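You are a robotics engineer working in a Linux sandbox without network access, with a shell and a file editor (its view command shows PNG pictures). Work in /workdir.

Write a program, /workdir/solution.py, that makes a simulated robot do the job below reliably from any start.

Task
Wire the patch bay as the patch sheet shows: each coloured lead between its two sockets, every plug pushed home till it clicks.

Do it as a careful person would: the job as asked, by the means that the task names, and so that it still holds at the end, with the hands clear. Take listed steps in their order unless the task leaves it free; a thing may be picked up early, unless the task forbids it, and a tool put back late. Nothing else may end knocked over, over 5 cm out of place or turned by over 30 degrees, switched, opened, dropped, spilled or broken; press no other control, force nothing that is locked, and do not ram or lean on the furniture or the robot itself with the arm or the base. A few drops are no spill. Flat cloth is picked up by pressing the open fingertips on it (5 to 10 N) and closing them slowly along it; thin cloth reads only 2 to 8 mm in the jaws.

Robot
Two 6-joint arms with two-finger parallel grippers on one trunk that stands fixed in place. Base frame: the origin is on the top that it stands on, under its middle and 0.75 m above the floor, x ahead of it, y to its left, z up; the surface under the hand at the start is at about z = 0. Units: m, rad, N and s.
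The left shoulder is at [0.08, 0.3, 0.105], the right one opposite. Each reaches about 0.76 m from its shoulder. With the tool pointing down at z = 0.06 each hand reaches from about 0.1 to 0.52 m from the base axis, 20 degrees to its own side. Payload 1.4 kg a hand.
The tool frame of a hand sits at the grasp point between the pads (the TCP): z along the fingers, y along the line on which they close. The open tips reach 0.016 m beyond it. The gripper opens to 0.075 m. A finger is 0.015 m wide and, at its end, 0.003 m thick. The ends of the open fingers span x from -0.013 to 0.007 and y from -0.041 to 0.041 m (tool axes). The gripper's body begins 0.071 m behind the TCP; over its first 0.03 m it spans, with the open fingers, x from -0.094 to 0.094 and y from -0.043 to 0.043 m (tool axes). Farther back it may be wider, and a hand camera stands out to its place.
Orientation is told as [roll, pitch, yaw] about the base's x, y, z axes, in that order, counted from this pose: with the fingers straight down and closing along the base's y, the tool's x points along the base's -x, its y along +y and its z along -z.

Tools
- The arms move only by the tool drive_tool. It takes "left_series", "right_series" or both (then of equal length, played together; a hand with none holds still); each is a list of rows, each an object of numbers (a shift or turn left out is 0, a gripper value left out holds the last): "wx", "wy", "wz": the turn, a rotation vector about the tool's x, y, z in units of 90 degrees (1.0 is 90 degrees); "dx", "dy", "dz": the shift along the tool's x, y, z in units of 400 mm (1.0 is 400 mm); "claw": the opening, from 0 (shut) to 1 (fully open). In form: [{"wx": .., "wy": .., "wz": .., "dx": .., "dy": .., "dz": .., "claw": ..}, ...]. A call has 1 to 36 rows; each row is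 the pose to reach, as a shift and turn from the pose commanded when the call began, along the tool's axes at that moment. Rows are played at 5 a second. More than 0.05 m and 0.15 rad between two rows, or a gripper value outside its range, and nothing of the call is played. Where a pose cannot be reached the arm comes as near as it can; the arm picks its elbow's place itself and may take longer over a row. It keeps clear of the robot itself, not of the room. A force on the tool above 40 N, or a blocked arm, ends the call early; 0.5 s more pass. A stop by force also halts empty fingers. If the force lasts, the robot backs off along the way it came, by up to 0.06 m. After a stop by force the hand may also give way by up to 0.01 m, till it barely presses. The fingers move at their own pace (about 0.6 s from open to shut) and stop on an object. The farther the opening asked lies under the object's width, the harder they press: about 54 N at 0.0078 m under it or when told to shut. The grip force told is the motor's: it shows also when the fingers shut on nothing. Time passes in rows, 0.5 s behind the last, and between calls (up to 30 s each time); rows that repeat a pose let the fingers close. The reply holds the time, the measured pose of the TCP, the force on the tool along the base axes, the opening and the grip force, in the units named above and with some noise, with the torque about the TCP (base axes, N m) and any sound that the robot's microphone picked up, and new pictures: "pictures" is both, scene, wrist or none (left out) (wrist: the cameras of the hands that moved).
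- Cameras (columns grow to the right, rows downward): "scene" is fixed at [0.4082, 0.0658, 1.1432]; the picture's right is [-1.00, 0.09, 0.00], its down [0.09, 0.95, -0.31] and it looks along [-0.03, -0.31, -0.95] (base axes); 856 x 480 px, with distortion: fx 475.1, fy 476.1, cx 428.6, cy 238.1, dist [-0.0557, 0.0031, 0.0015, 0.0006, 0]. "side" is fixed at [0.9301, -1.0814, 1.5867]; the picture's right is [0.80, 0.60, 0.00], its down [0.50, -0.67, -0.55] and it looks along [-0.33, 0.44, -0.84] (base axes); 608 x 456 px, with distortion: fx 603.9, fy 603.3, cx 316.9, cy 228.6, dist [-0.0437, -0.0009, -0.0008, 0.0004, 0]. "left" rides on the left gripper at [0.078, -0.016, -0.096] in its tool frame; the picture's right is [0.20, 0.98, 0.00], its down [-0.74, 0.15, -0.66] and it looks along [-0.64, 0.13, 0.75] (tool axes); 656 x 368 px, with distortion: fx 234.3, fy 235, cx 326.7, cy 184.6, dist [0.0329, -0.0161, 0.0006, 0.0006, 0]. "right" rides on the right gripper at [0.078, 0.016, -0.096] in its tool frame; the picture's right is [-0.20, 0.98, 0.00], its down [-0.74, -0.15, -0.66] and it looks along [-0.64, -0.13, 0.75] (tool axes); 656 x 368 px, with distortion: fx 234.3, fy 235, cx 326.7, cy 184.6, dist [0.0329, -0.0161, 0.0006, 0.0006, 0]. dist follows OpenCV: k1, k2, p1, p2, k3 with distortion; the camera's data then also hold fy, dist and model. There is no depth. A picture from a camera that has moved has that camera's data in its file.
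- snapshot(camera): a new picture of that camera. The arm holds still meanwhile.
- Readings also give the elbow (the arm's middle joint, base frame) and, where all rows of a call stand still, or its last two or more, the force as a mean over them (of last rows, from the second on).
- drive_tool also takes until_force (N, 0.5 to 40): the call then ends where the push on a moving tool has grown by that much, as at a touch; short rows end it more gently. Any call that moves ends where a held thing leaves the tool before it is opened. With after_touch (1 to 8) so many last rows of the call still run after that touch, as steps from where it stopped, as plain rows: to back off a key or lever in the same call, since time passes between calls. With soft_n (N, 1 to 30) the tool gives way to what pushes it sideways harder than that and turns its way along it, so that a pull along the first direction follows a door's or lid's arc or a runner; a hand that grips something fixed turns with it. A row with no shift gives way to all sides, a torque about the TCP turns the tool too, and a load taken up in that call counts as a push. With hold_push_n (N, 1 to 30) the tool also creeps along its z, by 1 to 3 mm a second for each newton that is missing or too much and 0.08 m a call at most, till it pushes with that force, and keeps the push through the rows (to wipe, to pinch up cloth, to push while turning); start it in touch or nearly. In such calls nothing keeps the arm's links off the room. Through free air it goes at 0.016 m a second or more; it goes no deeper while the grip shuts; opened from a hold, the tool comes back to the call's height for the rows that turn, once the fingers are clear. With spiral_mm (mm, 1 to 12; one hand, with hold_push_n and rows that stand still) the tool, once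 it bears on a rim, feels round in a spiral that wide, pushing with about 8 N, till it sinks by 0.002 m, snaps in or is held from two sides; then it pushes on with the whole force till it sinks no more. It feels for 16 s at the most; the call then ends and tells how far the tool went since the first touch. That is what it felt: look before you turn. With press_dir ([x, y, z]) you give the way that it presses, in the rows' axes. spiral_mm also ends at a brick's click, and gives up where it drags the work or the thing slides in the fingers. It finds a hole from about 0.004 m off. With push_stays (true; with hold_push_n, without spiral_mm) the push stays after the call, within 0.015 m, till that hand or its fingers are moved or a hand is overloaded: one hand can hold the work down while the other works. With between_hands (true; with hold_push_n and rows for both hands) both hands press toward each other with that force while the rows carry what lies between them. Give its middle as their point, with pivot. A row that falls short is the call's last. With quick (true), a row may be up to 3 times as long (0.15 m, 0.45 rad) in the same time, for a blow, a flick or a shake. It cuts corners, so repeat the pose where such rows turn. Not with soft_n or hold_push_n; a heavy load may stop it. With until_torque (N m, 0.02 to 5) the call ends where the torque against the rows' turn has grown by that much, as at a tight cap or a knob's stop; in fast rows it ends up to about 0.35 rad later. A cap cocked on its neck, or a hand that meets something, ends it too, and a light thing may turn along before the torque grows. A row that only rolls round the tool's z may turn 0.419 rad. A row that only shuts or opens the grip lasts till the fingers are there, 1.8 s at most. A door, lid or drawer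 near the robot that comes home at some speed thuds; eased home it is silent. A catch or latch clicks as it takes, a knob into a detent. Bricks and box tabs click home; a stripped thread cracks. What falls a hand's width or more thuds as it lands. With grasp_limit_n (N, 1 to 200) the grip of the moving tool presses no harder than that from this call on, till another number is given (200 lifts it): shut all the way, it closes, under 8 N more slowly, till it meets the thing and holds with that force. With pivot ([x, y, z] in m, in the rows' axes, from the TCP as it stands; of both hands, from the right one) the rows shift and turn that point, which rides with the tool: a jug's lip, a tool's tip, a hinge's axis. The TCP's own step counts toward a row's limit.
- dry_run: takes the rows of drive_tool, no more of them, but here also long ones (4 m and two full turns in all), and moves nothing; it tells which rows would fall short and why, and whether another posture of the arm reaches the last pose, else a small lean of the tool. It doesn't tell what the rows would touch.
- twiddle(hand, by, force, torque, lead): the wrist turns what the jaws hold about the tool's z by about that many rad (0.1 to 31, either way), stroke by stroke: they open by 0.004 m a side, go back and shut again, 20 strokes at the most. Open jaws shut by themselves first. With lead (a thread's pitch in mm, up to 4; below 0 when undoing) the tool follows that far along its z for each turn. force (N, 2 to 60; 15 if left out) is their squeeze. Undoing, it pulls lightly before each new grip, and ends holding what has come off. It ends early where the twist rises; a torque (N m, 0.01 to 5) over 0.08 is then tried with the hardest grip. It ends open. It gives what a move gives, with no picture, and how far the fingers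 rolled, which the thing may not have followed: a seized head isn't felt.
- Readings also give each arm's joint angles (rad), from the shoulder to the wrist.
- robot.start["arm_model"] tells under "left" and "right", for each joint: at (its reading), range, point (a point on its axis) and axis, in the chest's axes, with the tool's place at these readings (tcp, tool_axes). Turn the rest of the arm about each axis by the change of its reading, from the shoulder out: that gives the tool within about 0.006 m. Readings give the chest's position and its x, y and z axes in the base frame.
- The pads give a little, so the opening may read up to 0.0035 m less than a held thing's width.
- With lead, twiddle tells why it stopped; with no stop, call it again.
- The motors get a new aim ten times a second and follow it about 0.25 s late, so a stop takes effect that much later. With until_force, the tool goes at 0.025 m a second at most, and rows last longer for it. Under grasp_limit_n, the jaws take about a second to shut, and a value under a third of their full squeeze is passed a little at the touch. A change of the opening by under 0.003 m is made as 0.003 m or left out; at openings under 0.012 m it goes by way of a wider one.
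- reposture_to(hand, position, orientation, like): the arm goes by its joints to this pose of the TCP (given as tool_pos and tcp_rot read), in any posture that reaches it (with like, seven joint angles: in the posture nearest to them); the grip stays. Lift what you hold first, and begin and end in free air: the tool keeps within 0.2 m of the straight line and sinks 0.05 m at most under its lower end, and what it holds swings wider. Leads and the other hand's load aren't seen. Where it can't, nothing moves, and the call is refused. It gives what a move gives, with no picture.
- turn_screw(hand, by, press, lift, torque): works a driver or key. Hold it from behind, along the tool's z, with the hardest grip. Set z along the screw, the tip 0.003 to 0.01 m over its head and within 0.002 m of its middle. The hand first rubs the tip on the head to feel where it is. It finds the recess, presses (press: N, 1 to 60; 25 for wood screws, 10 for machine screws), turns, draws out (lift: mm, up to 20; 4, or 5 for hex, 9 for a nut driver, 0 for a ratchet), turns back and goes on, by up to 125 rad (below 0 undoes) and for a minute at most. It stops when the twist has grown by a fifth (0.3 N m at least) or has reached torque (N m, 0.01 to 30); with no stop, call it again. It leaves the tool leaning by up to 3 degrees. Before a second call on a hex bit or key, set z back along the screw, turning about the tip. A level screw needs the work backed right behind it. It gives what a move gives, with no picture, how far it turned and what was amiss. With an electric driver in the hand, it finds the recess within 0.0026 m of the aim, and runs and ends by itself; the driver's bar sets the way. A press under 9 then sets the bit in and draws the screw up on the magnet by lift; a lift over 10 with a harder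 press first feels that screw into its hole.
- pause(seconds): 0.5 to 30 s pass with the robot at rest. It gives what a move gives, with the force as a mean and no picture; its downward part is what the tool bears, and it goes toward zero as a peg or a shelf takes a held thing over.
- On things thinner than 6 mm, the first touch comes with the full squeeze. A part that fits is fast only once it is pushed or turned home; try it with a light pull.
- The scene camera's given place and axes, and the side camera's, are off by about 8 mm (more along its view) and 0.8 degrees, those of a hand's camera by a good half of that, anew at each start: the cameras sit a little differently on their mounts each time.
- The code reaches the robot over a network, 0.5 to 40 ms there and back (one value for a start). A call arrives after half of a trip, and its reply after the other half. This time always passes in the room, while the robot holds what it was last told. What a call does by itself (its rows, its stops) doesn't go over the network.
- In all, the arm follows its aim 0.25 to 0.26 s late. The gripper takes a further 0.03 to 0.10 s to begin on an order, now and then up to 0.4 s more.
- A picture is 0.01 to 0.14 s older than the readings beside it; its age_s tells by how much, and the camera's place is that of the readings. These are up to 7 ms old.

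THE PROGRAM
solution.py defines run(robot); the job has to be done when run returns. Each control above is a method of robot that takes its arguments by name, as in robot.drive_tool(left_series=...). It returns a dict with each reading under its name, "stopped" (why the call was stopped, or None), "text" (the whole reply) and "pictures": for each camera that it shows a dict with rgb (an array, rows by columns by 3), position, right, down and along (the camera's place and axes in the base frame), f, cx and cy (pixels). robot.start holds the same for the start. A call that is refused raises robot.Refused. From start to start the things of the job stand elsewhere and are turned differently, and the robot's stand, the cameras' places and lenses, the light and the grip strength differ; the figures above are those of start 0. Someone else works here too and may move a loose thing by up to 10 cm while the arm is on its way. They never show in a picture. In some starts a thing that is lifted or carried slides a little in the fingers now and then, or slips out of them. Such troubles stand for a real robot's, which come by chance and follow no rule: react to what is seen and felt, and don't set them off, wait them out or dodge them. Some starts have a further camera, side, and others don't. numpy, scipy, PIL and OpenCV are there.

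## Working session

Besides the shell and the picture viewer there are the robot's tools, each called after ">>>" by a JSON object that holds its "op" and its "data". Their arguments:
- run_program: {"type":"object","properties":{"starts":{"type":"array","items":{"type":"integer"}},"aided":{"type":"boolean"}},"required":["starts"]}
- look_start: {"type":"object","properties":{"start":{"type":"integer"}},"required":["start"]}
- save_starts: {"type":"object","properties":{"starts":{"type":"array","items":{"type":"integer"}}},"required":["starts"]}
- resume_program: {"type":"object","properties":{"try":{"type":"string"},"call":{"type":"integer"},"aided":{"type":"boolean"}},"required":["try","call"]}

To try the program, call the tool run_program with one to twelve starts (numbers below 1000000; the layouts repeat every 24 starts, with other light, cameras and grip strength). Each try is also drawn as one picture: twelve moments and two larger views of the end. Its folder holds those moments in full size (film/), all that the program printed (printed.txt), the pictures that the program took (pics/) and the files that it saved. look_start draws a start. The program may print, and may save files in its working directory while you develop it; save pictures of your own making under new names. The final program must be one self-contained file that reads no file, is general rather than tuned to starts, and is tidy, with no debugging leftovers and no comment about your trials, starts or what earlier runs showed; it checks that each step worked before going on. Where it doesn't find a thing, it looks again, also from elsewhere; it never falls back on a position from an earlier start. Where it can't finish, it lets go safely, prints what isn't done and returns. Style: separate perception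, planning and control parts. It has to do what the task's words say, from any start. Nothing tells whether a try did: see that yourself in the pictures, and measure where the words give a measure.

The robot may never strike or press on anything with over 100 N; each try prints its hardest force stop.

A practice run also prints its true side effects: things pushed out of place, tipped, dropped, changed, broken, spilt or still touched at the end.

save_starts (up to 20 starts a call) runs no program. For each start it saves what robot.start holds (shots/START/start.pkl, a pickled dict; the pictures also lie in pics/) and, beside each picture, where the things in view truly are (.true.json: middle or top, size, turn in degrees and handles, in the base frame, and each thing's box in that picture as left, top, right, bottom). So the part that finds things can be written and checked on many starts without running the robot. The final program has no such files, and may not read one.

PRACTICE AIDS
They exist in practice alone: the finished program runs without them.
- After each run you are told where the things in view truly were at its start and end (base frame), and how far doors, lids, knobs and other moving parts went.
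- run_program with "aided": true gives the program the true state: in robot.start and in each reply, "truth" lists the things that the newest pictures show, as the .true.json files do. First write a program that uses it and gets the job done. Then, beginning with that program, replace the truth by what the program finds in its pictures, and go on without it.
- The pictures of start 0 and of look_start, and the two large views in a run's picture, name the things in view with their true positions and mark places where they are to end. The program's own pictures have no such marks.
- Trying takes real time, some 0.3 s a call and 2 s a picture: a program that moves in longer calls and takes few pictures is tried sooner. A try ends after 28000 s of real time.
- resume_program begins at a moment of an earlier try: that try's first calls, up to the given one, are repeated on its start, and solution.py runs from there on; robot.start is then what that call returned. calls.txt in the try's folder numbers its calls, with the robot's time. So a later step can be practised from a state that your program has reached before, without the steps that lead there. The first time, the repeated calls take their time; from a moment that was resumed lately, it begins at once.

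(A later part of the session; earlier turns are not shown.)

```bash
cd /workdir; cat dev.py; cat e16lib.py; cat e19.py; cat zp.py tl.py mont.py sh2.py
```

```text
# ---- development harness (not part of the final program)
import pickle, time, os, copy
np.set_printoptions(precision=4,suppress=True,linewidth=170)
KEYS=('clock','left_','right_','chest ')
def extra(r): return ' | '.join(l for l in r['text'].split('\n') if not l.startswith(KEYS) and 'joints allow' not in l)
LOG=[];STATE={};TAG=['']
def say(*a):
    with open('trace.txt','a') as f: print(*a,file=f)
def tag(t): TAG[0]=t
def dump(): pickle.dump(LOG,open('log.pkl','wb'))
def axis(t):
    y=np.radians(t['yaw']);k=np.radians(t['tilt'])
    return np.array([-np.sin(y)*np.sin(k),np.cos(y)*np.sin(k),-np.cos(k)])
def plugs_of(r,col): return [(np.array(t['centre']),axis(t)) for t in r.get('truth',[]) if t['name']==col+' jack plug']
def ypr(R):
    a=Rotation.from_matrix(R@FINGERS_DOWN).as_euler('ZYX',degrees=True);return np.array([a[0],-a[1],a[2]]).round(1)
_play=Hand.play
def play(self,readings,claw,**o):
    t=time.time();ok=_play(self,readings,claw,**o);r=self.reply
    LOG.append(dict(r,tag=TAG[0],side=self.side,cmd=(self.command.p,self.command.R),cal=(self.arm.offsets.copy(),self.arm.mount.copy()),state=copy.deepcopy(STATE)))
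    P=self.pose
    say(f"{len(LOG)-1} [{TAG[0]}] t={r['clock']:.1f} p={(P.p*1000).round(1)} {ypr(P.R)} e={((self.reading.p-self.command.p)*1000).round(1)} {np.degrees(rotvec_of(self.reading.R@self.command.R.T)).round(1)} F={self.read('force')} w={self.width} g={self.read('grasp_force')} {extra(r)[:200]}".replace('stopped in row','STOP').replace("the force on the tool changed by as much as was asked; the commanded pose now lies on the row's line, as far along as the tool got",''))
    return ok
Hand.play=play
def inhand(h,col,quiet=False):
    P=h.pose;L=sorted(plugs_of(h.reply,col),key=lambda t:norm(t[0]-P.p));c,d=L[0]
    co,do=P.to_own(c),P.R.T@d
    if not quiet: say('     inhand',(co*1000).round(1),do.round(2),'theta',np.degrees(np.arctan2(do[0],do[2])).round(1),'tip',((c+.0385*d)*1000).round(0),*[f"other c={(a*1000).round(0)} d={b.round(2)}" for a,b in L[1:]])
    return co,do
def showplugs(h,col): say('     ',col,*[f"c={(a*1000).round(0)} d={b.round(2)}" for a,b in plugs_of(h.reply,col)])
def resume(robot,run,call):
    """state after call number `call` (1-based) of the run whose log holds all calls"""
    L=pickle.load(open(f'/workdir/runs/{run}/log.pkl','rb'));LOG.extend(L[:call+1])
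    now=robot.start;h=Hand.__new__(Hand);h.robot=robot;h.side='right';h.arm=Arm(L[0],'right');h.reply=now
    r=L[call];h.command=Pose(*r['cmd']);h.arm.offsets,h.arm.mount=r['cal'];STATE.update(r['state'])
    say('resumed',now['clock'],r['clock'])
    if 'truth' not in now or not now['truth']: h.reply=dict(now,truth=r.get('truth',[]))
    return h
def getbay(): return Pose(*STATE['bay'])
def dev_calibrate(robot,h):
    bay,_=find_plate(View(robot.start['pictures']['scene']),Pose([0.3,-0.25,BAY_HEIGHT]),0.2,range(-30,31,3))
    S=[];tag('cal')
    h.move(Pose([0.30,h.pose.p[1],0.13],attitude(0,5)))
    for x,y,z,yaw,tilt,roll in ((0.02,0,0.14,0,5,0),(0.02,-0.07,0.11,40,5,0),(-0.01,-0.05,0.09,0,20,15),(-0.01,0.05,0.09,0,20,-15),(0.02,0.07,0.11,-40,5,0)):
        h.move(Pose(bay.p*[1,1,0]+[x,y,z],attitude(yaw,tilt,roll)),rest=1,pictures='wrist',claw=1)
        v=h.view();f=survey_sockets(v,bay)
        if f:
            S.append((v.angles,v.told,v,*f));b2,e=calibrate(h.arm,bay,S)
            say('   n',len(f[0]),b2.p,round(e,2),np.degrees(h.arm.offsets).round(1),(h.arm.mount[:3]*1e3).round(1),np.degrees(h.arm.mount[3:]).round(1))
    STATE['bay']=(b2.p,b2.R)
    return b2
def run(robot):
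    if 'arm_model' in robot.start and robot.start['clock']==0: LOG.append(dict(robot.start,tag='start'))
    try: main(robot)
    finally: dump()
def tr(h,col):
    P=h.pose;T=sorted([t for t in h.reply.get('truth',[]) if t['name']==col+' jack plug'],key=lambda t:norm(np.array(t['centre'])-P.p))
    if T: say('     own',(P.to_own(T[0]['centre'])*1000).round(1),*[f"c={(np.array(t['centre'])*1000).round(0)} yaw={t['yaw']} tilt={t['tilt']}" for t in T])
    return [np.array(t['centre']) for t in T]
def true_plugs(r,col):
    T=r.get('truth',[]);P=[(np.array(t['centre']),axis(t)) for t in T if t['name']==col+' jack plug']
    K=[t for t in T if t['name']==col+' patch lead']
    if not K or len(P)<2: return P
    m=np.array(K[0]['centre']);C=np.array(K[0]['corners']);F=np.array([-1,-1,1.]);best=None
    for a in (1,F):
        for b in (1,F):
            Q=[(P[0][0],P[0][1]*a),(P[1][0],P[1][1]*b)]
            e=norm(((Q[0][0]-0.085*Q[0][1]+Q[1][0]-0.085*Q[1][1])/2-m)[:2])-sum(0.05*(norm(C-(c-0.0385*d)).min()<0.0025) for c,d in Q)
            if best is None or e<best[0]: best=(e,Q)
    return best[1]
def tp(h,col):
    P=h.pose;L=sorted(true_plugs(h.reply,col),key=lambda t:norm(t[0]-P.p))
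    if L:
        c,d=L[0];do=P.R.T@d
        say('     own',(P.to_own(c)*1000).round(1),'theta',np.degrees(np.arctan2(do[0],do[2])).round(0),'dy',do[1].round(2),'tip',((c+.0385*d)*1000).round(0),*[f"| c={(a*1000).round(0)} d={b.round(2)}" for a,b in L])
    return L
def around(d,yaw,theta):
    """tool axes with d at theta from z in the x-z plane, camera azimuth near that of yaw"""
    y=attitude(yaw)[:,1];y=unit(y-(y@d)*d);x=np.cross(y,d)
    return np.column_stack([x,y,d])@turn([0,-np.radians(theta),0])
PADP=np.array([-0.004,0,0.012])
def dirof(th): return np.array([np.sin(th),0,np.cos(th)])
def held(h,col):
    c,d=tp(h,col)[0];P=h.pose;do=P.R.T@d;th=np.arctan2(do[0],do[2]);return P.to_own(c),th
def steepest(h,point,at,yaw,lo=-35):
    ts=np.arange(lo,40,1.);G=Pose.stack([Pose.placing(point,at,attitude(yaw,t)) for t in ts]);ok=h.arm.reaches(G,0.05)
    return ts[ok][0] if ok.any() else 30
def land(h,col,G):
    tag('down');h.move(G.shifted([0,0,0.010]),G.shifted([0,0,-0.003]),step=0.008,rest=1)
    tag('grip');h.move(claw=0,rest=2,pictures='wrist');c,th=held(h,col)
    if abs(h.width-0.0128)>0.002: raise Trouble('grip')
    return c,th
def fwd(yaw): return np.array([np.cos(np.radians(yaw)),np.sin(np.radians(yaw)),0])
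def left(yaw): return fwd(yaw+90)
def stage_for(h,g,yaw,bay):
    X,Y,W=[a.ravel() for a in np.meshgrid(np.arange(0.18,0.345,0.015),g[1]+np.arange(-0.12,0.121,0.015),yaw+np.arange(-60,61,6.))]
    cost=np.hypot(X-g[0],Y-g[1])+0.07*abs(np.radians(W-yaw))
    ok=(abs(Y-bay.p[1])>0.20)&((Y>bay.p[1])|(X>0.26))
    o=np.argsort(np.where(ok,cost,9))[:600]
    G=Pose.stack([Pose.placing(PADP,np.array([X[i],Y[i],0.012]),attitude(W[i],-34)) for i in o]);r=h.arm.reaches(G,0.07)
    i=o[np.argmax(r)];return X[i],Y[i],W[i]
def touching(at,yaw,t):
    R=attitude(yaw,t);low=min((R@np.array([x,0,0.016]))[2] for x in(-0.008,0.004));P=Pose.placing(PADP,at,R);P.p[2]=-low+0.004;return P
def pick(h,col,c,d,bay):
    g=c-0.014*d;yaw=np.degrees(np.arctan2(-d[1],-d[0]))
    way=[Pose.placing(PADP,g+[0,0,z],attitude(yaw,steepest(h,PADP,g+[0,0,z],yaw))) for z in (0.10,0.06,0.03,0.012)]
    say('pick yaw',yaw,[float(ypr(w.R)[1]) for w in way])
    P=h.pose;rad=np.degrees(np.arctan2(g[1]+0.3,g[0]-0.06))
    tag(col+' over');h.move(Pose([max(P.p[0],0.3),P.p[1],0.26],attitude(ypr(P.R)[0],30)),Pose([max(g[0],0.3),g[1],0.26],attitude(rad/2,30)),claw=0.45,pictures='both')
    h.move(*way[:2],rest=1,pictures='both');tp(h,col)
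    c,d=min(true_plugs(h.reply,col),key=lambda t:norm(t[0]-c));g=c-0.014*d
    t=ypr(way[-1].R)[1]
    h.move(Pose.placing(PADP,g+[0,0,0.02],way[2].R),step=0.02,rest=1,pictures='wrist');tp(h,col)
    c,th=land(h,col,touching(g,yaw,t))
    if t>-31:
        x,y,yaw=stage_for(h,g,yaw,bay);say('stage',x,y,yaw);at=np.array([x,y,0.007]);G=touching(at,yaw,t)
        tag('drag');h.move(h.pose.shifted([0,0,0.006]),G.shifted([0,0,0.003]),G,step=0.015,angle_step=0.08,pictures='both');tp(h,col)
        h.move(claw=0.30,rest=1)
        G=touching(at,yaw,-34)
        tag('tilt');h.move(h.aim.shifted([0,0,0.004]),G.shifted([0,0,0.004]),G.shifted([0,0,-0.003]),step=0.008,rest=1,pictures='wrist');tp(h,col)
        tag('grip');h.move(claw=0,rest=2,pictures='wrist');c,th=held(h,col)
        if abs(h.width-0.0128)>0.002: raise Trouble('grip')
    return c,th
def raise_up(h,col,c,th,bay):
    tip=c+0.0385*dirof(th);y0,t0,_=ypr(h.pose.R);p0=h.pose.to_world(tip);T=np.degrees(th)
    if p0[1]<bay.p[1]: at,yaw=np.array([0.37,min(p0[1],bay.p[1]-0.22),0.02]),np.clip(y0,-25,0)
    else: at,yaw=np.array([max(0.30,p0[0]+0.04),max(p0[1],bay.p[1]+0.23),0.02]),np.clip(y0,-5,10)
    tag('raise');h.move(*[Pose.placing(tip,p0+(at-p0)*k+[0,0,0.008],attitude(y0+(yaw-y0)*k,t0+(T-t0)*k)) for k in (0.1,0.3,0.5,0.75,1)],step=0.02,angle_step=0.1,pictures='both');tp(h,col)
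    tag('lift');h.move(Pose.placing(tip,np.array([at[0],at[1],0.33]),attitude(yaw/2,T)),step=0.035,calm=True,pictures='wrist');tp(h,col)
def other(h,col,s,yaw):
    L=sorted(true_plugs(h.reply,col),key=lambda t:norm(t[0]-h.pose.p));c,d=L[1];t=c+0.0385*d;F=np.array([fwd(yaw),left(yaw),UP])
    say('     B tip-hole',(F@(t-s)*1000).round(1),'lean',np.degrees(np.arcsin(F[:2]@d)).round(0),'B-A',(F@(t-L[0][0]-0.0385*L[0][1])*1000).round(0))
    return t,d
def drop(h,col,tip,T,s,yaw,side,away):
    R=attitude(yaw,T);at=s-side*0.05*left(yaw)
    def A(z,o=0): return Pose.placing(tip,at+o+[0,0,z],R)
    tag('carry');h.move(A(0.285,away),step=0.02,pictures='both');other(h,col,s,yaw)
    tag('lower');h.move(A(0.17,away),A(0.135),step=0.015,rest=3,pictures='both');other(h,col,s,yaw)
    for k in range(7):
        tag('land');h.move(A(0.05),step=0.012,rest=1,pictures='both');t,d=other(h,col,s,yaw)
        if t[2]<s[2]-0.0015 and norm((t-s)[:2])<0.005: break
        e=(s-t)*[1,1,0];e*=min(1,0.04/norm(e));up=A(0.135);at=at+e
        tag('again');h.move(up,A(0.135),step=0.012,rest=3,pictures='wrist');other(h,col,s,yaw)
    else: raise Trouble('no landing')
    say('LANDED',col,k)
    for j in range(3):
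        if t[2]<s[2]-0.007: break
        at=at+d*[1,1,0]*0.12
        tag('erect');h.move(A(0.05),step=0.008,rest=1,pictures='both');t,d=other(h,col,s,yaw)
def seat(h,col,s,yaw,c,th,up=0.025):
    tip=c+0.0385*dirof(th);R=attitude(yaw,np.degrees(th))
    tag('hover');h.move(Pose.placing(tip,s+[0,0,up],R),Pose.placing(tip,s+[0,0,0.009],R),step=0.015,rest=1,pictures='both');cc,d=tp(h,col)[0]
    for k in range(3):
        t=cc+0.0385*d;e=s-t;e[2]=0
        tag('align');h.move(h.aim.shifted(e+[0,0,s[2]+0.004-t[2]]),step=0.004,rest=1,pictures='wrist');cc,d=tp(h,col)[0]
        if norm((cc+0.0385*d-s)[:2])<0.0011: break
    top=h.aim;z0=h.pose.to_world(tip)[2]
    tag('peck');h.move(h.arm.braced(top.shifted([0,0,-0.008]),tip,-1.5*UP),step=0.005,rest=1,pictures='wrist');cc,d=tp(h,col)[0]
    for F in (2,4):
        dz=h.pose.to_world(tip)[2]-z0
        tag(f'push{F}');h.move(h.arm.braced(top.shifted([0,0,dz-0.005]),tip,-F*UP),step=0.01,rest=1,pictures='wrist');cc,d=tp(h,col)[0]
    if cc[2]>0.0805: raise Trouble('missed')
    tag('relax');h.move(h.pose,step=0.02);
    h.move(claw=0.33,rest=1,pictures='wrist');tp(h,col)
def near(h,col,s): return min(true_plugs(h.reply,col),key=lambda t:norm(t[0]-s-[0,0,0.02]))
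def home(h,col,s,yaw,T=25):
    for attempt in range(3):
        c,d=near(h,col,s);g=c-0.021*d;G=Pose.placing(PADP,g,attitude(yaw,T))
        tag('steepen');h.move(G,step=0.01,angle_step=0.1,rest=1,pictures='both');tp(h,col)
        c,d=near(h,col,s);e=(c-0.021*d-h.pose.to_world(PADP))
        if norm(e)>0.002: h.move(h.aim.shifted(e),rest=1,pictures='wrist')
        tag('grip');h.move(claw=0,rest=2,pictures='wrist');tp(h,col)
        top=h.pose;z0=top.p[2];snap=False
        for F,w in ((5,0),(14,0),(18,2.5),(21,4)):
            dz=h.pose.p[2]-z0;G=top.shifted([0,0,dz-0.004]);mid=G.to_own(s+[0,0,-0.008])
            way=[G]+([Pose.placing(mid,G.to_world(mid),turn(np.radians(w)*np.array([np.cos(a),np.sin(a),0]))@G.R) for a in np.radians(yaw+np.array([-90,-30,30,90,150,210,270]))]+[G] if w else [])
            tag(f'home{F}');h.move(*[h.arm.braced(g,PADP,-F*UP) for g in way],step=0.015,rest=1,pictures='wrist');tp(h,col)
            if 'snap' in h.reply['text']: snap=True;break
        tag('relax');h.move(h.pose,step=0.02)
        h.move(claw=0.33,rest=1,pictures='wrist');tp(h,col)
        if snap: break
    say('HOME',col,snap,attempt,F)
    tag('out');h.move(h.aim@Pose([0,0,-0.05]),Pose(h.aim.p-0.025*fwd(yaw)+[0,0,0.13],h.aim.R),step=0.02,pictures='both');tp(h,col)
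def reach_b(h,col,s,yaw,T=25):
    c,d=near(h,col,s);G=Pose.placing(PADP,c-0.021*d,attitude(yaw,T))
    tag('toB');h.move(Pose(G.p-0.025*fwd(yaw)+[0,0,0.12],G.R),G@Pose([0,0,-0.045]),step=0.02,claw=0.42,rest=1,pictures='both');tp(h,col)
def lead(h,col,bay,side,sb,yl,away,sa,ya,ypa,ypb):
    S=bay.to_world(SOCKETS)
    P=true_plugs(h.reply,col)
    if len(P)<2: P=true_plugs(T0,col)
    c,d=min(P,key=lambda t:side*t[0][1])
    c,th=pick(h,col,c,d,bay);tip=c+0.0385*dirof(th);T=np.degrees(th)
    raise_up(h,col,c,th,bay)
    drop(h,col,tip,T,S[sb],yl,side,np.array([*away,0]))
    seat(h,col,S[sa],ya,c,th);home(h,col,S[sa],ypa)
    reach_b(h,col,S[sb],ypb);home(h,col,S[sb],ypb);dump()
def true_bay(r,bay):
    for t in r['truth']:
        if 'bay' in t['name']: say(t)
    say([t['name'] for t in r['truth']])
def watch(robot,L):
    p=robot.snapshot(camera='left');p=p['pictures']['left'] if 'pictures' in p else p
    cv2.imwrite(f'w{len(LOG)-1:03d}.jpg',p['rgb'][...,::-1])
def stand(h,col,tip,T,s,yaw,side,f=0.010):
    R=attitude(yaw,T);at=s+f*fwd(yaw)+side*0.004*left(yaw)
    def A(z): return Pose.placing(tip,at+[0,0,z],R)
    tag('carry');h.move(A(0.275),step=0.03,calm=True,pictures='wrist');other(h,col,s,yaw)
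    tag('lower');h.move(A(0.05),step=0.02,calm=True,pictures='both');other(h,col,s,yaw)
def seat(h,col,s,yaw,c,th,up=0.02):
    tip=c+0.0385*dirof(th);R=attitude(yaw,np.degrees(th))
    tag('hover');h.move(Pose.placing(tip,s+[0,0,up],R),Pose.placing(tip,s+[0,0,0.009],R),step=0.015,rest=1,pictures='wrist');cc,d=tp(h,col)[0]
    for k in range(3):
        t=cc+0.0385*d;e=s-t;e[2]=0
        tag('align');h.move(h.aim.shifted(e+[0,0,s[2]+0.004-t[2]]),step=0.004,rest=1,pictures='wrist');cc,d=tp(h,col)[0]
        if norm((cc+0.0385*d-s)[:2])<0.0011: break
    top=h.aim;z0=h.pose.to_world(tip)[2]
    tag('peck');h.move(h.arm.braced(top.shifted([0,0,-0.008]),tip,-1.5*UP),step=0.005,rest=1,pictures='wrist');cc,d=tp(h,col)[0]
    for F in (2,3):
        dz=h.pose.to_world(tip)[2]-z0
        tag(f'push{F}');h.move(h.arm.braced(top.shifted([0,0,dz-0.005]),tip,-F*UP),step=0.01,rest=1,pictures='wrist');cc,d=tp(h,col)[0]
    if cc[2]>0.0805: raise Trouble('missed')
    tag('relax');h.move(h.pose,step=0.02);
    h.move(claw=0.33,rest=1,pictures='wrist');tp(h,col)
def back(h,col,d=0.03): tag('back');h.move(h.aim.shifted(-d*unit(h.aim.R[:,2]*[1,1,0])+[0,0,0.012]),step=0.02,pictures='wrist');tp(h,col)
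def grasp(h,col,which,yaw,T0=50,off=0.03):
    def G():
        c,d=which();lean=np.degrees(np.arctan2(-d@fwd(yaw),-d[2]));side=np.degrees(np.arcsin(d@left(yaw)))
        R=turn(fwd(yaw)*np.radians(np.clip(side,-10,10)))@attitude(yaw,np.clip(T0-lean,min(35,T0),55));say('     G',c,'lean',round(lean),round(side))
        return Pose.placing(PADP+[0,0,-0.002],c-0.016*d,R)
    tag('near');h.move(G().shifted(-off*fwd(yaw)+[0,0,0.008]),step=0.02,claw=0.42,rest=1,pictures='wrist')
    h.move(G(),step=0.012,rest=1,pictures='wrist');e=G().p-h.pose.p
    if norm(e)>0.004: h.move(h.aim.shifted(e),step=0.01,rest=1,pictures='wrist')
    tag('grip');h.move(claw=0,rest=2,pictures='wrist');c,th=held(h,col)
    if abs(h.width-0.0128)>0.002: raise Trouble('grip')
    return c,th
def far(h,col,s): return max(true_plugs(h.reply,col),key=lambda t:norm(t[0]-s-[0,0,0.01]))
def press(h,col,s,yaw,T,come):
    c,d=near(h,col,s);R=attitude(yaw,T);E=np.array([-0.003,0,0.016])
    def G(sv): return Pose.placing(E,c+sv*d,R)
    if come is not None:
        tag('come');h.move(G(-0.03).shifted(come+[0,0,0.12]),G(-0.03).shifted(come),step=0.025,claw=0.4,pictures='wrist');tp(h,col)
    tag('steep');h.move(G(-0.033),step=0.012,angle_step=0.1,rest=1,pictures='wrist');tp(h,col);watch(h.robot,0)
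    c,d=near(h,col,s);e=G(-0.033).p-h.pose.p
    if norm(e)>0.0015: h.move(h.aim.shifted(e),rest=1,pictures='wrist')
    tag('boot');h.move(claw=0,rest=2,pictures='wrist',grasp_limit_n=6);tp(h,col);top=h.pose;z0=top.p[2]
    for F in (6,14,19,24):
        dz=h.pose.p[2]-z0
        tag(f'home{F}');h.move(h.arm.braced(top.shifted([0,0,dz-0.004]),E,-F*UP),step=0.012,rest=1,pictures='wrist');tp(h,col)
        if 'snap' in h.reply['text']: break
    say('HOME',col,'snap' in h.reply['text'],F);watch(h.robot,0)
    tag('relax');h.move(h.pose,step=0.02,grasp_limit_n=200);h.move(claw=0.33,rest=1,pictures='wrist');tp(h,col)
def leave(h,col,way): tag('out');h.move(h.aim.shifted(way+[0,0,0.015]),h.aim.shifted(way+[0,0,0.15]),step=0.02,pictures='wrist');tp(h,col)
def bring(h,col,bay,side,sa,ya,sb,yb):
    S=bay.to_world(SOCKETS);P=true_plugs(h.reply,col)
    if len(P)<2: P=true_plugs(T0,col)
    c,d=min(P,key=lambda t:side*t[0][1])
    c,th=pick(h,col,c,d,bay);tip=c+0.0385*dirof(th);T=np.degrees(th)
    raise_up(h,col,c,th,bay);stand(h,col,tip,T,S[sa],ya,side)
    seat(h,col,S[sa],ya,c,th);back(h,col,0.025)
    c,th=grasp(h,col,lambda:far(h,col,S[sa]),ya);tip=c+0.0385*dirof(th);t=h.pose.to_world(tip);t[2]=0.06
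    tag('lift');h.move(Pose.placing(tip,t,h.pose.R),step=0.015)
    seat(h,col,S[sb],yb,c,th,0.015);leave(h,col,-0.02*fwd(yb))
    press(h,col,S[sa],0,5,np.array([0.03,0,0]));leave(h,col,np.array([0.03,0,0]));dump()
def transfer(h,col,bay,a,ya,b,yb,around=False):
    S=bay.to_world(SOCKETS);G=Pose.placing(PADP,S[a]-0.03*fwd(ya)+[0,0,0.16],attitude(ya,40));tag('transfer');h.move(G,step=0.03,claw=0.42,pictures='wrist')
    c,th=grasp(h,col,lambda:near(h,col,S[a]),ya,40,0.025);tip=c+0.0385*dirof(th);t=h.pose.to_world(tip);t[2]=0.06;T=np.degrees(th)
    way=[Pose.placing(tip,t,h.pose.R)]
    if around:
        for k in (0.25,0.75): way.append(Pose.placing(tip,S[a]+k*(S[b]-S[a])+[-0.028,0,0.02],attitude(ya+k*(yb-ya),T-8)))
    tag('pull');h.move(*way,step=0.012,pictures='wrist');tp(h,col)
    seat(h,col,S[b],yb,c,th,0.015);press(h,col,S[b],yb/2,15,None);leave(h,col,-0.02*fwd(yb));dump()
def main(robot):
    global T0
    h=Hand(robot,'right');bay=dev_calibrate(robot,h);T0=robot.start
    if norm(bay.p-[0.29,-0.2905,0.045])<0.008: bay=Pose([0.290,-0.2905,0.045])
    l=Hand(robot,'left');l.move(Pose([0.40,0.25,0.25],attitude(-45,30)),Pose([0.46,0.0,0.25],attitude(-110,50)),claw=1) if abs(robot.start['pictures']['scene']['f']-475.1)<0.3 else l.move(Pose([0.33,0.40,0.15],attitude(0,0)))
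    S=bay.to_world(SOCKETS)
    if abs(robot.start['pictures']['scene']['f']-475.1)<0.3:
        bring(h,'purple',bay,-1,11,-15,5,-10);l.move(Pose([0.40,0.30,0.25],attitude(-45,30)))
        bring(h,'white',bay,-1,10,-10,3,-20)
        transfer(h,'purple',bay,5,-10,4,-5);transfer(h,'white',bay,3,-20,5,-15,True)
    else:
        bring(h,'blue',bay,1,6,10,0,0);bring(h,'yellow',bay,1,7,10,1,15)
        transfer(h,'blue',bay,0,0,2,25,True);transfer(h,'yellow',bay,1,15,0,0)
import sys,pickle
from tl import *
from mont import mont
PADP=np.array([-0.004,0,0.012])
def load(d): return pickle.load(open(f'/workdir/runs/{d}/log.pkl','rb'))
def wview(L,k,arm):
    r=L[k];v=View(r['pictures']['right']);v.told=v.pose;v.angles=np.array(r['right_joint angles'])[JOINTS]
    v.pose=arm.true_camera(v.angles,v.told);v.tool=arm.correction(v.angles)@Pose(r['right_tool_pos'],Rotation.from_euler('xyz',r['right_tcp_rot']).as_matrix()@FINGERS_DOWN);return v
def recal(L):
    arm=Arm(L[0],'right');bay=Pose(*L[-1]['state']['bay']);C=Calibration(arm,bay)
    for k,r in enumerate(L[:12]):
        if r['tag']=='cal' and 'right' in r['pictures']:
            v=wview(L,k,arm);f=survey_sockets(v,bay)
            if f: C.add(v,*f)
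    C.fit();return arm,C.bay
def draw(v,P,im,s=1):
    for p in P:
        eye=v.pose.p-p.middle;n=unit(np.cross(p.axis,eye))
        for a,b,r in ((SHOULDER,SHAFT,BARREL_RADIUS),(SHAFT,TIP,SHAFT_RADIUS)):
            q=v.project(np.array([p.at(a)+r*n,p.at(b)+r*n,p.at(b)-r*n,p.at(a)-r*n]));cv2.polylines(im,[np.round(((q+0.5)*s-0.5)*16).astype(np.int32)],True,(0,255,0),1,cv2.LINE_AA,4)
def tplugs(r,col): return [(np.array(t['centre']),t['tilt'],t['yaw']) for t in r.get('truth',[]) if t['name']==col+' jack plug']
import pickle,json,glob,os
from core import *
np.set_printoptions(precision=3,suppress=True,linewidth=200)
COLS=['purple','yellow','white','blue','orange']
def axis(t):
    y=np.radians(t['yaw']);k=np.radians(t['tilt'])
    return np.array([-np.sin(y)*np.sin(k),np.cos(y)*np.sin(k),-np.cos(k)])
def true_plugs(T,col):
    out=[];K=[np.array(t['corners']) for t in T if t['name']==col+' patch lead']
    for t in T:
        if t['name']!=col+' jack plug': continue
        c=np.array(t['centre']);d=axis(t)
        if K:
            k=K[0][np.argmin(abs(norm(K[0]-c)-0.0385))]
            if abs(norm(k-c)-0.0385)<0.003:
                e=unit(c-k);tl=np.radians(t['tilt']);d=np.append(unit(e[:2])*np.sin(tl),-np.cos(tl)) if norm(e[:2])>1e-6 else e
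        out.append((c,d))
    return out
def start(i): return pickle.load(open(f'/workdir/shots/{i}/start.pkl','rb'))
def truth(i):
    T=[]
    for n in('scene','side','right','left'):
        f=f'/workdir/shots/{i}/pics/000_{n}.true.json'
        if os.path.exists(f):
            for t in json.load(open(f))['things']:
                if not any(t['name']==u['name'] and t['centre']==u['centre'] for u in T): T.append(t)
    return T
import cv2,numpy as np,sys
def mont(ims,cols,scale=1.0,labels=None):
    h=max(i.shape[0] for i in ims);w=max(i.shape[1] for i in ims)
    rows=(len(ims)+cols-1)//cols
    M=np.zeros((rows*h,cols*w,3),np.uint8)
    for k,i in enumerate(ims):
        if i.ndim==2: i=cv2.cvtColor(i,cv2.COLOR_GRAY2BGR)
        i=i.copy()
        if labels: cv2.putText(i,str(labels[k]),(4,18),cv2.FONT_HERSHEY_SIMPLEX,0.6,(0,255,0),2)
        M[(k//cols)*h:(k//cols)*h+i.shape[0],(k%cols)*w:(k%cols)*w+i.shape[1]]=i
    if scale!=1: M=cv2.resize(M,None,fx=scale,fy=scale,interpolation=cv2.INTER_AREA if scale<1 else cv2.INTER_CUBIC)
    return M
import sys,re
t=open(sys.argv[1]+'/trace.txt').read();a,b=int(sys.argv[2]),int(sys.argv[3]);keep=sys.argv[4] if len(sys.argv)>4 else '.'
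t=re.sub(r'\n +',' ',t);t=re.sub(r'\n(HOME|stage|pick)',r' \1',t)
for l in t.split('\n'):
    m=re.match(r'(\d+) \[([^]]*)\]',l)
    if not m or not a<=int(m[1])<=b or not re.search(keep,m[2]): continue
    l=re.sub(r' +',' ',l);l=re.sub(r't=[\d.]+ |w=0.012[5-9] | g=[\d.]+| own \[[^]]*\]| dy [-\d.]+| F=\[[^]]*\]| tip \[[^]]*\]','',l);l=re.sub(r'(e=\[[^]]*\]) \[[^]]*\]',r'\1',l)
    l=re.sub(r'right hand out of reach.*?can: row \d+ \(','OUT(',l).replace('[ ','[').replace(' ]',']').replace('. ',' ').replace('.]',']').replace('d=[0 0 -1]','V').replace('d=[-0 0 -1]','V').replace('d=[0 -0 -1]','V').replace('d=[-0 -0 -1]','V').replace('theta ','th')
    l=re.sub(r'(\d\d\d?)\.\d\b',r'\1',l)
    print(l[:230])
```

```bash
cd /workdir; cat e20.py; cat e12.py; ls runs/024 | head -30; ls runs/023; cat shots/0/pics/*scene.true.json | head -c 2500
```

```text
def main(robot):
    h=Hand(robot,'right');bay=dev_calibrate(robot,h);tag('look')
    for p,y,t,pic in (((0.30,-0.12,0.15),60,10,'both'),((0.30,0.02,0.15),55,20,'both'),((0.30,-0.02,0.15),0,10,'wrist'),((0.32,-0.52,0.15),0,5,'wrist'),((0.30,-0.46,0.15),-60,10,'wrist'),((0.36,-0.44,0.15),-115,15,'wrist'),((0.36,-0.52,0.17),-130,35,'wrist')):
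        h.move(Pose(p,attitude(y,t)),rest=1,pictures=pic)
    tag('low')
    for p,y,t in (((0.28,-0.27,0.135),-20,55),((0.30,-0.20,0.11),-50,55),((0.30,-0.36,0.11),-20,55),((0.30,-0.27,0.11),45,55)):
        h.move(Pose(p,attitude(y,t)),rest=1,pictures='wrist',claw=0)
import re
def dry(h,poses):
    rows=[]
    for P in poses:
        own=h.command.inverse()@P;v=np.concatenate([own.p/0.4,rotvec_of(own.R)/(np.pi/2)])
        rows.append(dict(zip(("dx","dy","dz","wx","wy","wz"),v.tolist())))
    return h.robot.dry_run(right_series=rows)
PADP=np.array([-0.004,0,0.012])
def main(robot):
    h=Hand(robot,'right');h.move(Pose([0.33,h.pose.p[1],0.13],attitude(0,5)),Pose([0.36,-0.3,0.12],attitude(0,30)))
    S=Pose([0.290,-0.2905,0.045]).to_world(SOCKETS);out=[];yaws=(-55,-40,-25,-10,10,25,40,55)
    for T,ks in ((54,(6,7,9,10,11,0,2,3,4,5)),(42,(6,7,9,10,11,0,2,3,4,5))):
        say('tilt',T,yaws)
        for k in ks:
            o=''
            for yaw in yaws:
                G=Pose.placing(PADP,S[k]+[0,0,0.027],attitude(yaw,T));Fs=np.arange(0,28,2)
                P=[h.arm.braced(G,PADP,-F*UP) for F in Fs];r=dry(h,P)
                m=re.search(r'\(row (\d+): ([^;]*); short by ([\d.]+) m',r['text'])
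                o+=f' {Fs[int(m[1])-1]-2:3d}{"b" if "meet" in m[2] else "j"}' if m else '  ok '
                out.append((T,k,yaw,[(p.p,p.R) for p in P],r['text']))
            say('OI'[k//6]+str(k%6),o)
    pickle.dump(out,open('dry.pkl','wb'))
{"time_s": 0.0, "things": [{"name": "purple patch lead", "centre": [0.471, -0.582, 0.0], "corners": [[0.406, -0.58, 0.007], [0.422, -0.626, 0.007], [0.52, -0.586, -0.007], [0.506, -0.551, -0.003]], "top_z": 0.007, "box": [364, 121, 407, 151]}, {"name": "purple jack plug", "centre": [0.386, -0.638, 0.007], "size": [0.014, 0.014, 0.077], "yaw": 109.0, "tilt": 90, "foot_top_z": [-0.001, 0.015], "box": [400, 112, 425, 123]}, {"name": "purple jack plug", "centre": [0.37, -0.593, 0.007], "size": [0.014, 0.014, 0.077], "yaw": 109.0, "tilt": 90, "foot_top_z": [-0.001, 0.015], "box": [406, 125, 433, 137]}, {"name": "yellow patch lead", "centre": [0.346, -0.536, 0.004], "corners": [[0.28, -0.537, 0.007], [0.382, -0.57, 0.003], [0.395, -0.54, 0.003], [0.297, -0.492, 0.007]], "top_z": 0.007, "box": [411, 138, 454, 163]}, {"name": "yellow jack plug", "centre": [0.245, -0.524, 0.007], "size": [0.014, 0.014, 0.077], "yaw": 69.0, "tilt": 90, "foot_top_z": [0.0, 0.014], "box": [454, 146, 482, 154]}, {"name": "yellow jack plug", "centre": [0.262, -0.479, 0.007], "size": [0.014, 0.014, 0.077], "yaw": 70.0, "tilt": 90, "foot_top_z": [0.0, 0.014], "box": [449, 161, 478, 170]}, {"name": "white patch lead", "centre": [0.282, -0.039, 0.004], "corners": [[0.216, -0.046, 0.007], [0.238, -0.088, 0.007], [0.332, -0.035, 0.003], [0.323, -0.006, 0.003]], "top_z": 0.007, "box": [453, 311, 502, 350]}, {"name": "white jack plug", "centre": [0.205, -0.106, 0.007], "size": [0.014, 0.014, 0.077], "yaw": 118.0, "tilt": 90, "foot_top_z": [0.0, 0.014], "box": [489,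 294, 516, 313]}, {"name": "white jack plug", "centre": [0.183, -0.064, 0.007], "size": [0.014, 0.014, 0.077], "yaw": 118.0, "tilt": 90, "foot_top_z": [0.0, 0.014], "box": [501, 310, 528, 330]}, {"name": "blue patch lead", "centre": [0.397, 0.014, 0.004], "corners": [[0.332, 0.001, 0.007], [0.436, -0.01, 0.003], [0.446, 0.025, 0.003], [0.341, 0.048, 0.007]], "top_z": 0.007, "box": [406, 348, 456, 374]}, {"name": "blue jack plug", "centre": [0.295, 0.008, 0.007], "size": [0.014, 0.014, 0.077], "yaw": 80.0, "tilt": 90, "foot_top_z": [0.0, 0.014], "box": [455, 350, 488, 357]}, {"name": "blue jack plug", "centre": [0.304, 0.055, 0.007], "size": [0.014, 0.014, 0.077], "yaw": 79.0, "tilt": 90, "foot_top_z": [0.0, 0.014], "box": [453, 371, 487, 379]}, {"name": "orange patch lead", "centre": [0.285, 0.09, 0.004], "corners": [[0.221, 0.07, 0.007], [0.328, 0.068, 0.003], [0.33, 0.105, 0.003], [0.226, 0.118, 0.007]], "top_z": 0.007, "box": [456,ls: cannot access 'runs/024': No such file or directory
ls: cannot access 'runs/023': No such file or directory
```

```bash
cd /workdir; ls runs | tail -20; ls runs/024* | head -30; ls runs/023*
```

```text
019_start0
019_start24
019_start48
020_start0
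020_start24
021_start0
022_start0
022_start24
023_start0
023_start24
024_start1
024_start10
024_start11
024_start14
024_start16
024_start2
024_start4
024_start5
024_start7
024_start8
runs/024_start1:
calls.txt
film
film.png
log.pkl
pics
printed.txt
solution.py
trace.txt

runs/024_start10:
calls.txt
film
film.png
log.pkl
pics
printed.txt
solution.py
trace.txt

runs/024_start11:
calls.txt
film
film.png
log.pkl
pics
printed.txt
solution.py
trace.txt

runs/023_start0:
calls.txt
film
film.png
log.pkl
pics
printed.txt
solution.py
trace.txt
w044.jpg
w049.jpg
w086.jpg
w092.jpg
w108.jpg
w113.jpg

runs/023_start24:
calls.txt
film
film.png
log.pkl
pics
printed.txt
solution.py
trace.txt
w042.jpg
w048.jpg
```

View /workdir/start0/pics/000_scene.png

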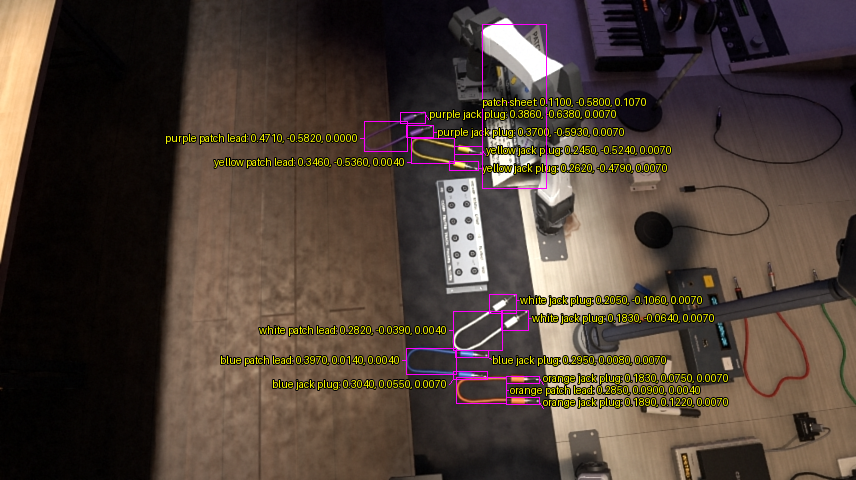

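View /workdir/start0/pics/000_side.png

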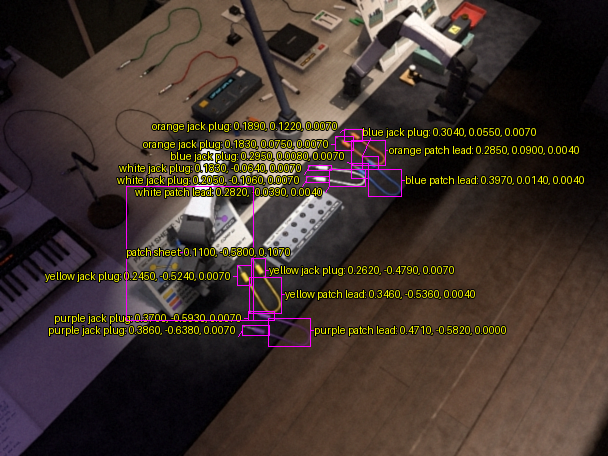

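```bash
cd /workdir; python3 sh2.py runs/023_start0 14 125 'raise|lift|carry|lower|hover|push3|relax|back|near|grip|pull|transfer|out|home19|home24' | cut -c1-200 | head -70; grep -h "B tip-hole" runs/023_start0/trace.txt runs/023_start24/trace.txt runs/022*/trace.txt
```

```text
16 [grip] p=[332 -572 25] [24 -33 -0.5] e=[-0.7 -0.4 6.4] g=54 th54 | c=[325 -573 8] d=[-0.91 -0.42 -0.03] | c=[385 -648 7] d=[-0.67 -0.74 -0]
17 [raise] p=[351 -592 71] [-0.1 53 0.2] e=[-1.5 -0.7 -2.5] g=53 th55 | c=[363 -591 61] d=[-0.02 0 -1] | c=[357 -665 38] d=[-0.14 -0.02 -0.99]
18 [lift] p=[349 -586 363] [0.8 56 -3.4] e=[0.3 -1.6 -5.2] g=53 th54 | c=[359 -595 356] d=[0.05 -0 -1] | c=[348 -650 269] d=[-0.14 0.01 -0.99]
19 [carry] p=[300 -188 362] [-14 55 1.6] e=[-1.2 0 -2.6] g=54 B tip-hole [0.5 -60 169] lean [-8 -0] B-A [-1 -60 -102]
20 [lower] p=[299 -186 140] [-14 53 -0.6] e=[-1.2 0.9 -0.4] g=54 B tip-hole [-0.5 -60 0.2] lean [-11 -0] B-A [-2 -57 -48]
21 [hover] p=[289 -181 100] [-14 53 -0] e=[-2 0 0.1] g=53 th55 | c=[300 -183 92] d=[-0.02 0.01 -1] | c=[297 -241 83] d=[0.2 -0.04 -0.98]
26 [push3] p=[298 -180 75] [-15 54 0.3] e=[8.5 5.6 12] g=53 th54 | c=[309 -182 68] V | c=[295 -240 83] d=[0.24 -0.05 -0.97]
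27 [relax] p=[299 -180 75] [-15 53 0.4] e=[0.5 0.1 -0] g=53 
28 [relax] p=[299 -180 76] [-15 53 0.6] e=[0.8 0.4 0.3] w=0.0245 th55 | c=[309 -182 67] d=[-0.02 0 -1] | c=[296 -239 83] d=[0.2 -0.05 -0.98]
29 [back] p=[276 -176 82] [-14 53 0.1] e=[1.4 -1.5 -5.3] w=0.0245 th55 | c=[309 -182 67] d=[-0.02 0 -1] | c=[296 -239 83] d=[0.2 -0.05 -0.98] G [0.296 -0.239 0.083] lean -12 0
30 [near] p=[254 -226 109] [-16 55 1.4] e=[1 1.6 0.1] w=0.0315 G [0.296 -0.239 0.083] lean -12 0
31 [near] p=[283 -235 102] [-15 55 0.9] e=[0.7 0.6 1] w=0.0315 G [0.296 -0.239 0.083] lean -12 0
32 [grip] p=[283 -234 102] [-16 55 1] e=[0.7 0.8 1] g=53 th45 | c=[297 -236 83] d=[0.17 -0.04 -0.98] | c=[309 -182 67] d=[-0.03 0.01 -1]
33 [lift] p=[282 -235 114] [-15 54 0.1] e=[-1.2 -0.4 -3] g=53 
34 [hover] p=[260 -184 114] [-9.8 45 -0.4] e=[-0.6 -1.4 1.1] g=54 th45 | c=[271 -186 92] V | c=[309 -182 67] d=[-0.03 0.01 -1]
39 [push3] p=[261 -182 94] [-10 44 -0.2] e=[7.8 3.2 11] g=54 th45 | c=[271 -182 72] V | c=[309 -182 67] d=[-0.03 0.01 -1]
40 [relax] p=[261 -182 95] [-10 44 0.1] e=[0.3 0 1.2] g=54 
41 [relax] p=[261 -182 95] [-10 44 0.1] e=[0.2 0 1.3] w=0.0245 th47 | c=[272 -183 73] d=[-0.03 0.01 -1] | c=[309 -182 67] d=[-0.03 0.01 -1]
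42 [out] p=[240 -178 241] [-9.8 44 -0.3] e=[-0.8 0.2 -2.4] w=0.0245 th46 | c=[271 -184 74] d=[-0.03 0.01 -1] | c=[309 -182 67] d=[-0.03 0.01 -1]
49 [home19] p=[306 -183 99] [-0 5 -1.2] e=[8.1 4.3 21] w=0.0091 heard: snap th12 | c=[272 -186 75] d=[-0.11 0.04 -0.99] | c=[309 -182 54] d=[-0.02 0 -1] HOME purple True 19
50 [relax] p=[306 -182 100] [0 5.2 -1.2] e=[-0.1 1 0.7] w=0.0084 
51 [relax] p=[306 -181 100] [-0.1 5.3 -0.7] e=[0.2 1.3 0.9] w=0.0241 th13 | c=[273 -187 75] d=[-0.13 0.05 -0.99] | c=[309 -182 54] d=[-0.02 0 -1]
52 [out] p=[335 -184 237] [-0.7 15 3.6] e=[0.3 -0.6 -4.3] w=0.0243 th23 | c=[272 -187 75] d=[-0.13 0.05 -0.99] | c=[309 -182 54] d=[-0.02 0 -1]
53 [out] p=[400 299 246] [-45 29 -0.4] e=[0.4 -0.4 -4] w=0.075 pick yaw 28.00000000000001 [-12, -22, -28, -32]
58 [grip] p=[197 -55 23] [28 -31 0.2] e=[-0.2 0.8 4.5] g=54 th58 | c=[183 -64 7] d=[-0.88 -0.47 -0] | c=[205 -106 7] d=[-0.88 -0.47 -0]
59 [raise] p=[283 -63 80] [10 57 -0.3] e=[-0.8 -0.7 -3] g=54 th59 | c=[292 -61 63] d=[-0.02 -0 -1] | c=[271 -104 36] d=[-0.37 -0.08 -0.93]
60 [lift] p=[283 -59 381] [5.4 58 0.2] e=[-0.5 1.1 -3.6] g=54 th59 | c=[289 -50 366] d=[-0.02 -0 -1] | c=[313 -100 265] d=[-0.15 -0.06 -0.99]
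61 [carry] p=[301 -227 374] [-9.8 58 -0] e=[-0.8 0.5 -0.9] g=54 B tip-hole [11 -52 169] lean [-9 -2] B-A [10 -56 -109]
62 [lower] p=[302 -228 151] [-10 58 0.3] e=[0.6 -0.2 0.9] g=54 B tip-hole [9.2 -58 0.3] lean [-12 -3] B-A [7 -57 -53]
63 [hover] p=[293 -223 110] [-9.7 58 -0.4] e=[-0 -1.1 0.8] g=53 th60 | c=[302 -224 96] d=[-0.02 0 -1] | c=[310 -282 83] d=[0.21 0.03 -0.98]
68 [push3] p=[298 -224 85] [-10 58 0.8] e=[10 5.9 19] g=54 th58 | c=[308 -226 72] d=[0.02 -0 -1] | c=[310 -284 83] d=[-0.26 -0.03 -0.97]
69 [relax] p=[299 -225 86] [-11 59 1] e=[0.7 -0.3 1.3] g=53 
70 [relax] p=[298 -225 87] [-11 59 0.9] e=[0.6 -0.2 1.4] w=0.0245 th65 | c=[307 -222 74] d=[-0.1 0 -0.99] | c=[313 -278 83] d=[0.09 0.01 -1]
71 [back] p=[272 -220 94] [-10 58 0.6] e=[-1.1 -0.1 -3] w=0.0245 th65 | c=[306 -223 74] d=[-0.12 -0.01 -0.99] | c=[315 -277 84] d=[0.03 0 -1] G [0.315 -0.277 0.084] lean -2 1
72 [near] p=[272 -268 110] [-11 52 0.9] e=[-2.3 1.4 -0.4] w=0.0315 G [0.315 -0.277 0.084] lean -2 1
73 [near] p=[302 -274 104] [-11 52 1.3] e=[-1.6 0.6 1.7] w=0.0315 G [0.315 -0.277 0.084] lean -2 1
74 [grip] p=[302 -275 103] [-11 51 1.1] e=[-1.5 0.1 0.2] g=54 th51 | c=[315 -275 84] d=[0.02 0 -1] | c=[306 -223 74] d=[-0.12 -0.01 -0.99]
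75 [lift] p=[299 -274 112] [-10 51 0.6] e=[-3.4 0.9 -5.6] g=53 
76 [hover] p=[257 -267 111] [-19 50 -0.3] e=[-1.3 -0.1 -0.6] g=53 th52 | c=[269 -270 91] d=[-0.02 0 -1] | c=[306 -223 74] d=[-0.14 -0.01 -0.99]
81 [push3] p=[259 -265 90] [-19 50 -0.1] e=[8.4 3.7 13] g=54 th50 | c=[271 -269 72] V | c=[306 -222 74] d=[-0.14 -0 -0.99]
82 [relax] p=[259 -265 92] [-20 50 0.2] e=[0.4 0.4 1.2] g=53 
83 [relax] p=[259 -265 92] [-20 50 0.2] e=[-0 0.2 1.3] w=0.0245 th53 | c=[272 -269 74] d=[-0.03 0 -1] | c=[306 -222 74] d=[-0.14 -0 -0.99]
84 [out] p=[236 -260 237] [-19 50 0.1] e=[-3.9 -1.3 -3.2] w=0.0245 th52 | c=[272 -269 74] d=[-0.03 0 -1] | c=[306 -222 74] d=[-0.14 -0 -0.99]
91 [home19] p=[296 -220 121] [-0.4 6.1 0.3] e=[6.8 4.8 29] w=0.0078 th-3.0 | c=[305 -222 74] d=[0.16 -0 -0.99] | c=[271 -269 74] d=[0.03 -0 -1]
92 [home24] p=[295 -220 119] [-0.5 5.5 0.1] e=[8.3 5.9 34] w=0.0078 th-4.0 | c=[305 -222 74] d=[0.16 -0 -0.99] | c=[271 -269 74] d=[0.03 -0 -1] HOME white False 24
93 [relax] p=[296 -220 123] [-0.7 6.3 0.3] e=[1.1 0.2 3.8] w=0.0078 
94 [relax] p=[296 -220 122] [-0.7 6.1 0.4] e=[1 0.5 3.2] w=0.0249 th-1.0 | c=[306 -224 74] d=[0.12 -0 -0.99] | c=[271 -270 74] d=[0.03 -0 -1]
95 [out] p=[326 -219 257] [-1.3 18 4.6] e=[1.7 1.2 -1.9] w=0.0249 th26 | c=[306 -224 74] d=[-0.12 0 -0.99] | c=[272 -270 74] d=[0.03 -0 -1]
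96 [transfer] p=[232 -171 211] [-10 39 0.5] e=[1.2 4.9 0.3] w=0.0317 G [0.271 -0.188 0.074] lean 9 1
97 [near] p=[239 -183 104] [-10 35 0.7] e=[-0 -0.9 0.5] w=0.0317 G [0.271 -0.188 0.074] lean 9 1
98 [near] p=[263 -187 96] [-10 34 0.8] e=[-1.5 -0.3 0.5] w=0.0317 G [0.271 -0.188 0.074] lean 9 1
99 [grip] p=[263 -183 95] [-10 34 2.1] e=[-0.6 3.6 -0.1] g=53 th36 | c=[272 -183 74] d=[-0.03 0.01 -1] | c=[309 -182 54] d=[-0.02 0 -1]
100 [pull] p=[263 -184 117] [-10 34 1.7] e=[-0.7 -1.2 -3.1] g=54 th36 | c=[272 -184 95] d=[-0.03 0.01 -1] | c=[309 -182 54] d=[-0.02 0 -1]
101 [hover] p=[261 -226 113] [-4.9 35 -0.3] e=[-1.3 0.3 -0.1] g=54 th37 | c=[271 -225 93] d=[-0.02 0 -1] | c=[309 -182 54] d=[-0.02 0 -1]
105 [push3] p=[261 -226 92] [-5.1 36 0.3] e=[8.1 4.9 10] g=54 th37 | c=[271 -225 72] d=[-0.02 0 -1] | c=[309 -182 54] d=[-0.02 0 -1]
106 [relax] p=[261 -226 92] [-5.3 36 0.6] e=[0.4 -0.4 0.4] g=54 
107 [relax] p=[261 -226 92] [-5.5 36 0.7] e=[0.9 -0.5 0.6] w=0.0245 th40 | c=[272 -223 74] d=[-0.07 0.01 -1] | c=[309 -182 54] V
113 [home19] p=[264 -225 99] [-2.6 12 -1.3] e=[21 7.1 17] w=0.0087 heard: snap th13 | c=[271 -225 54] d=[-0.02 0 -1] | c=[309 -182 54] V HOME purple True 19
114 [relax] p=[265 -225 100] [-2.7 12 -1.3] e=[1.1 0.3 0.3] w=0.0087 
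115 [relax] p=[265 -225 100] [-2.7 12 -1.3] e=[1 0.4 0.6] w=0.0249 th13 | c=[271 -225 54] d=[-0.02 0 -1] | c=[309 -182 54] d=[-0.02 0 -1]
116 [out] p=[245 -222 242] [-2.6 18 2.4] e=[-0.9 0.9 -0.9] w=0.0249 th20 | c=[271 -225 54] d=[-0.02 0 -1] | c=[309 -182 54] V
117 [transfer] p=[231 -254 211] [-19 39 -0.2] e=[-1.1 0.7 -0.6] w=0.0317 G [0.236 -0.301 0.161] lean 3 4
118 [near] p=[202 -292 188] [-23 37 5] e=[-1.4 -1 -1.9] w=0.0317 G [0.24 -0.322 0.149] lean 6 4
119 [near] p=[227 -320 170] [-23 34 5.2] e=[-4.6 0.8 -0.7] w=0.0317 G [0.274 -0.35 0.127] lean 4 3
120 [near] p=[268 -347 147] [-23 34 5.1] e=[-2.6 1.4 -1.5] w=0.0317 
121 [grip] p=[268 -347 147] [-23 34 5.1] e=[-2.3 1.7 -2] w=0.0 th20 | c=[321 -370 83] d=[0.21 -0.12 -0.97] | c=[302 -410 83] d=[0.12 -0.07 -0.99]
     B tip-hole [  0.5 -60.8 169.9] lean [-8. -0.] B-A [  -1.  -60. -102.]
     B tip-hole [ -0.5 -60.5   0.2] lean [-11.  -0.] B-A [ -2. -57. -48.]
     B tip-hole [ 11.3 -52.4 169. ] lean [-9. -2.] B-A [  10.  -56. -109.]
     B tip-hole [  9.2 -58.    0.3] lean [-12.  -3.] B-A [  7. -57. -53.]
     B tip-hole [ 11.   56.8 173.7] lean [-6.  1.] B-A [   8.   58. -102.]
     B tip-hole [ 4.9 52.6  0.6] lean [-14.   2.] B-A [  1.  49. -49.]
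     B tip-hole [ 10.1  47.5 181.2] lean [-11.   3.] B-A [  6.  51. -97.]
     B tip-hole [12.8 51.4  0.6] lean [-14.   4.] B-A [  8.  52. -53.]
     B tip-hole [ 79.1 -47.9 190.6] lean [-3.  1.] B-A [ 17.  69. -96.]
     B tip-hole [ 75.2 -58.7  27. ] lean [-9.  3.] B-A [ 14.  53. -99.]
     B tip-hole [ 68.3 -61.2 -44.7] lean [-11.   3.] B-A [  9.  50. -87.]
     B tip-hole [ 75.2 -71.1 -44.2] lean [ 22. -10.] B-A [101.  41. -70.]
     B tip-hole [ 99.9  45.7 172.5] lean [-2. -1.] B-A [  39.  -67. -112.]
     B tip-hole [72.  72.9 15. ] lean [-14.  -8.] B-A [  12.  -37. -111.]
     B tip-hole [ 85.2  54.3 -44.9] lean [-9. -5.] B-A [ 24. -55. -88.]
     B tip-hole [ 71.6  65.9 -44.9] lean [18. 11.] B-A [ 97. -42. -68.]
```

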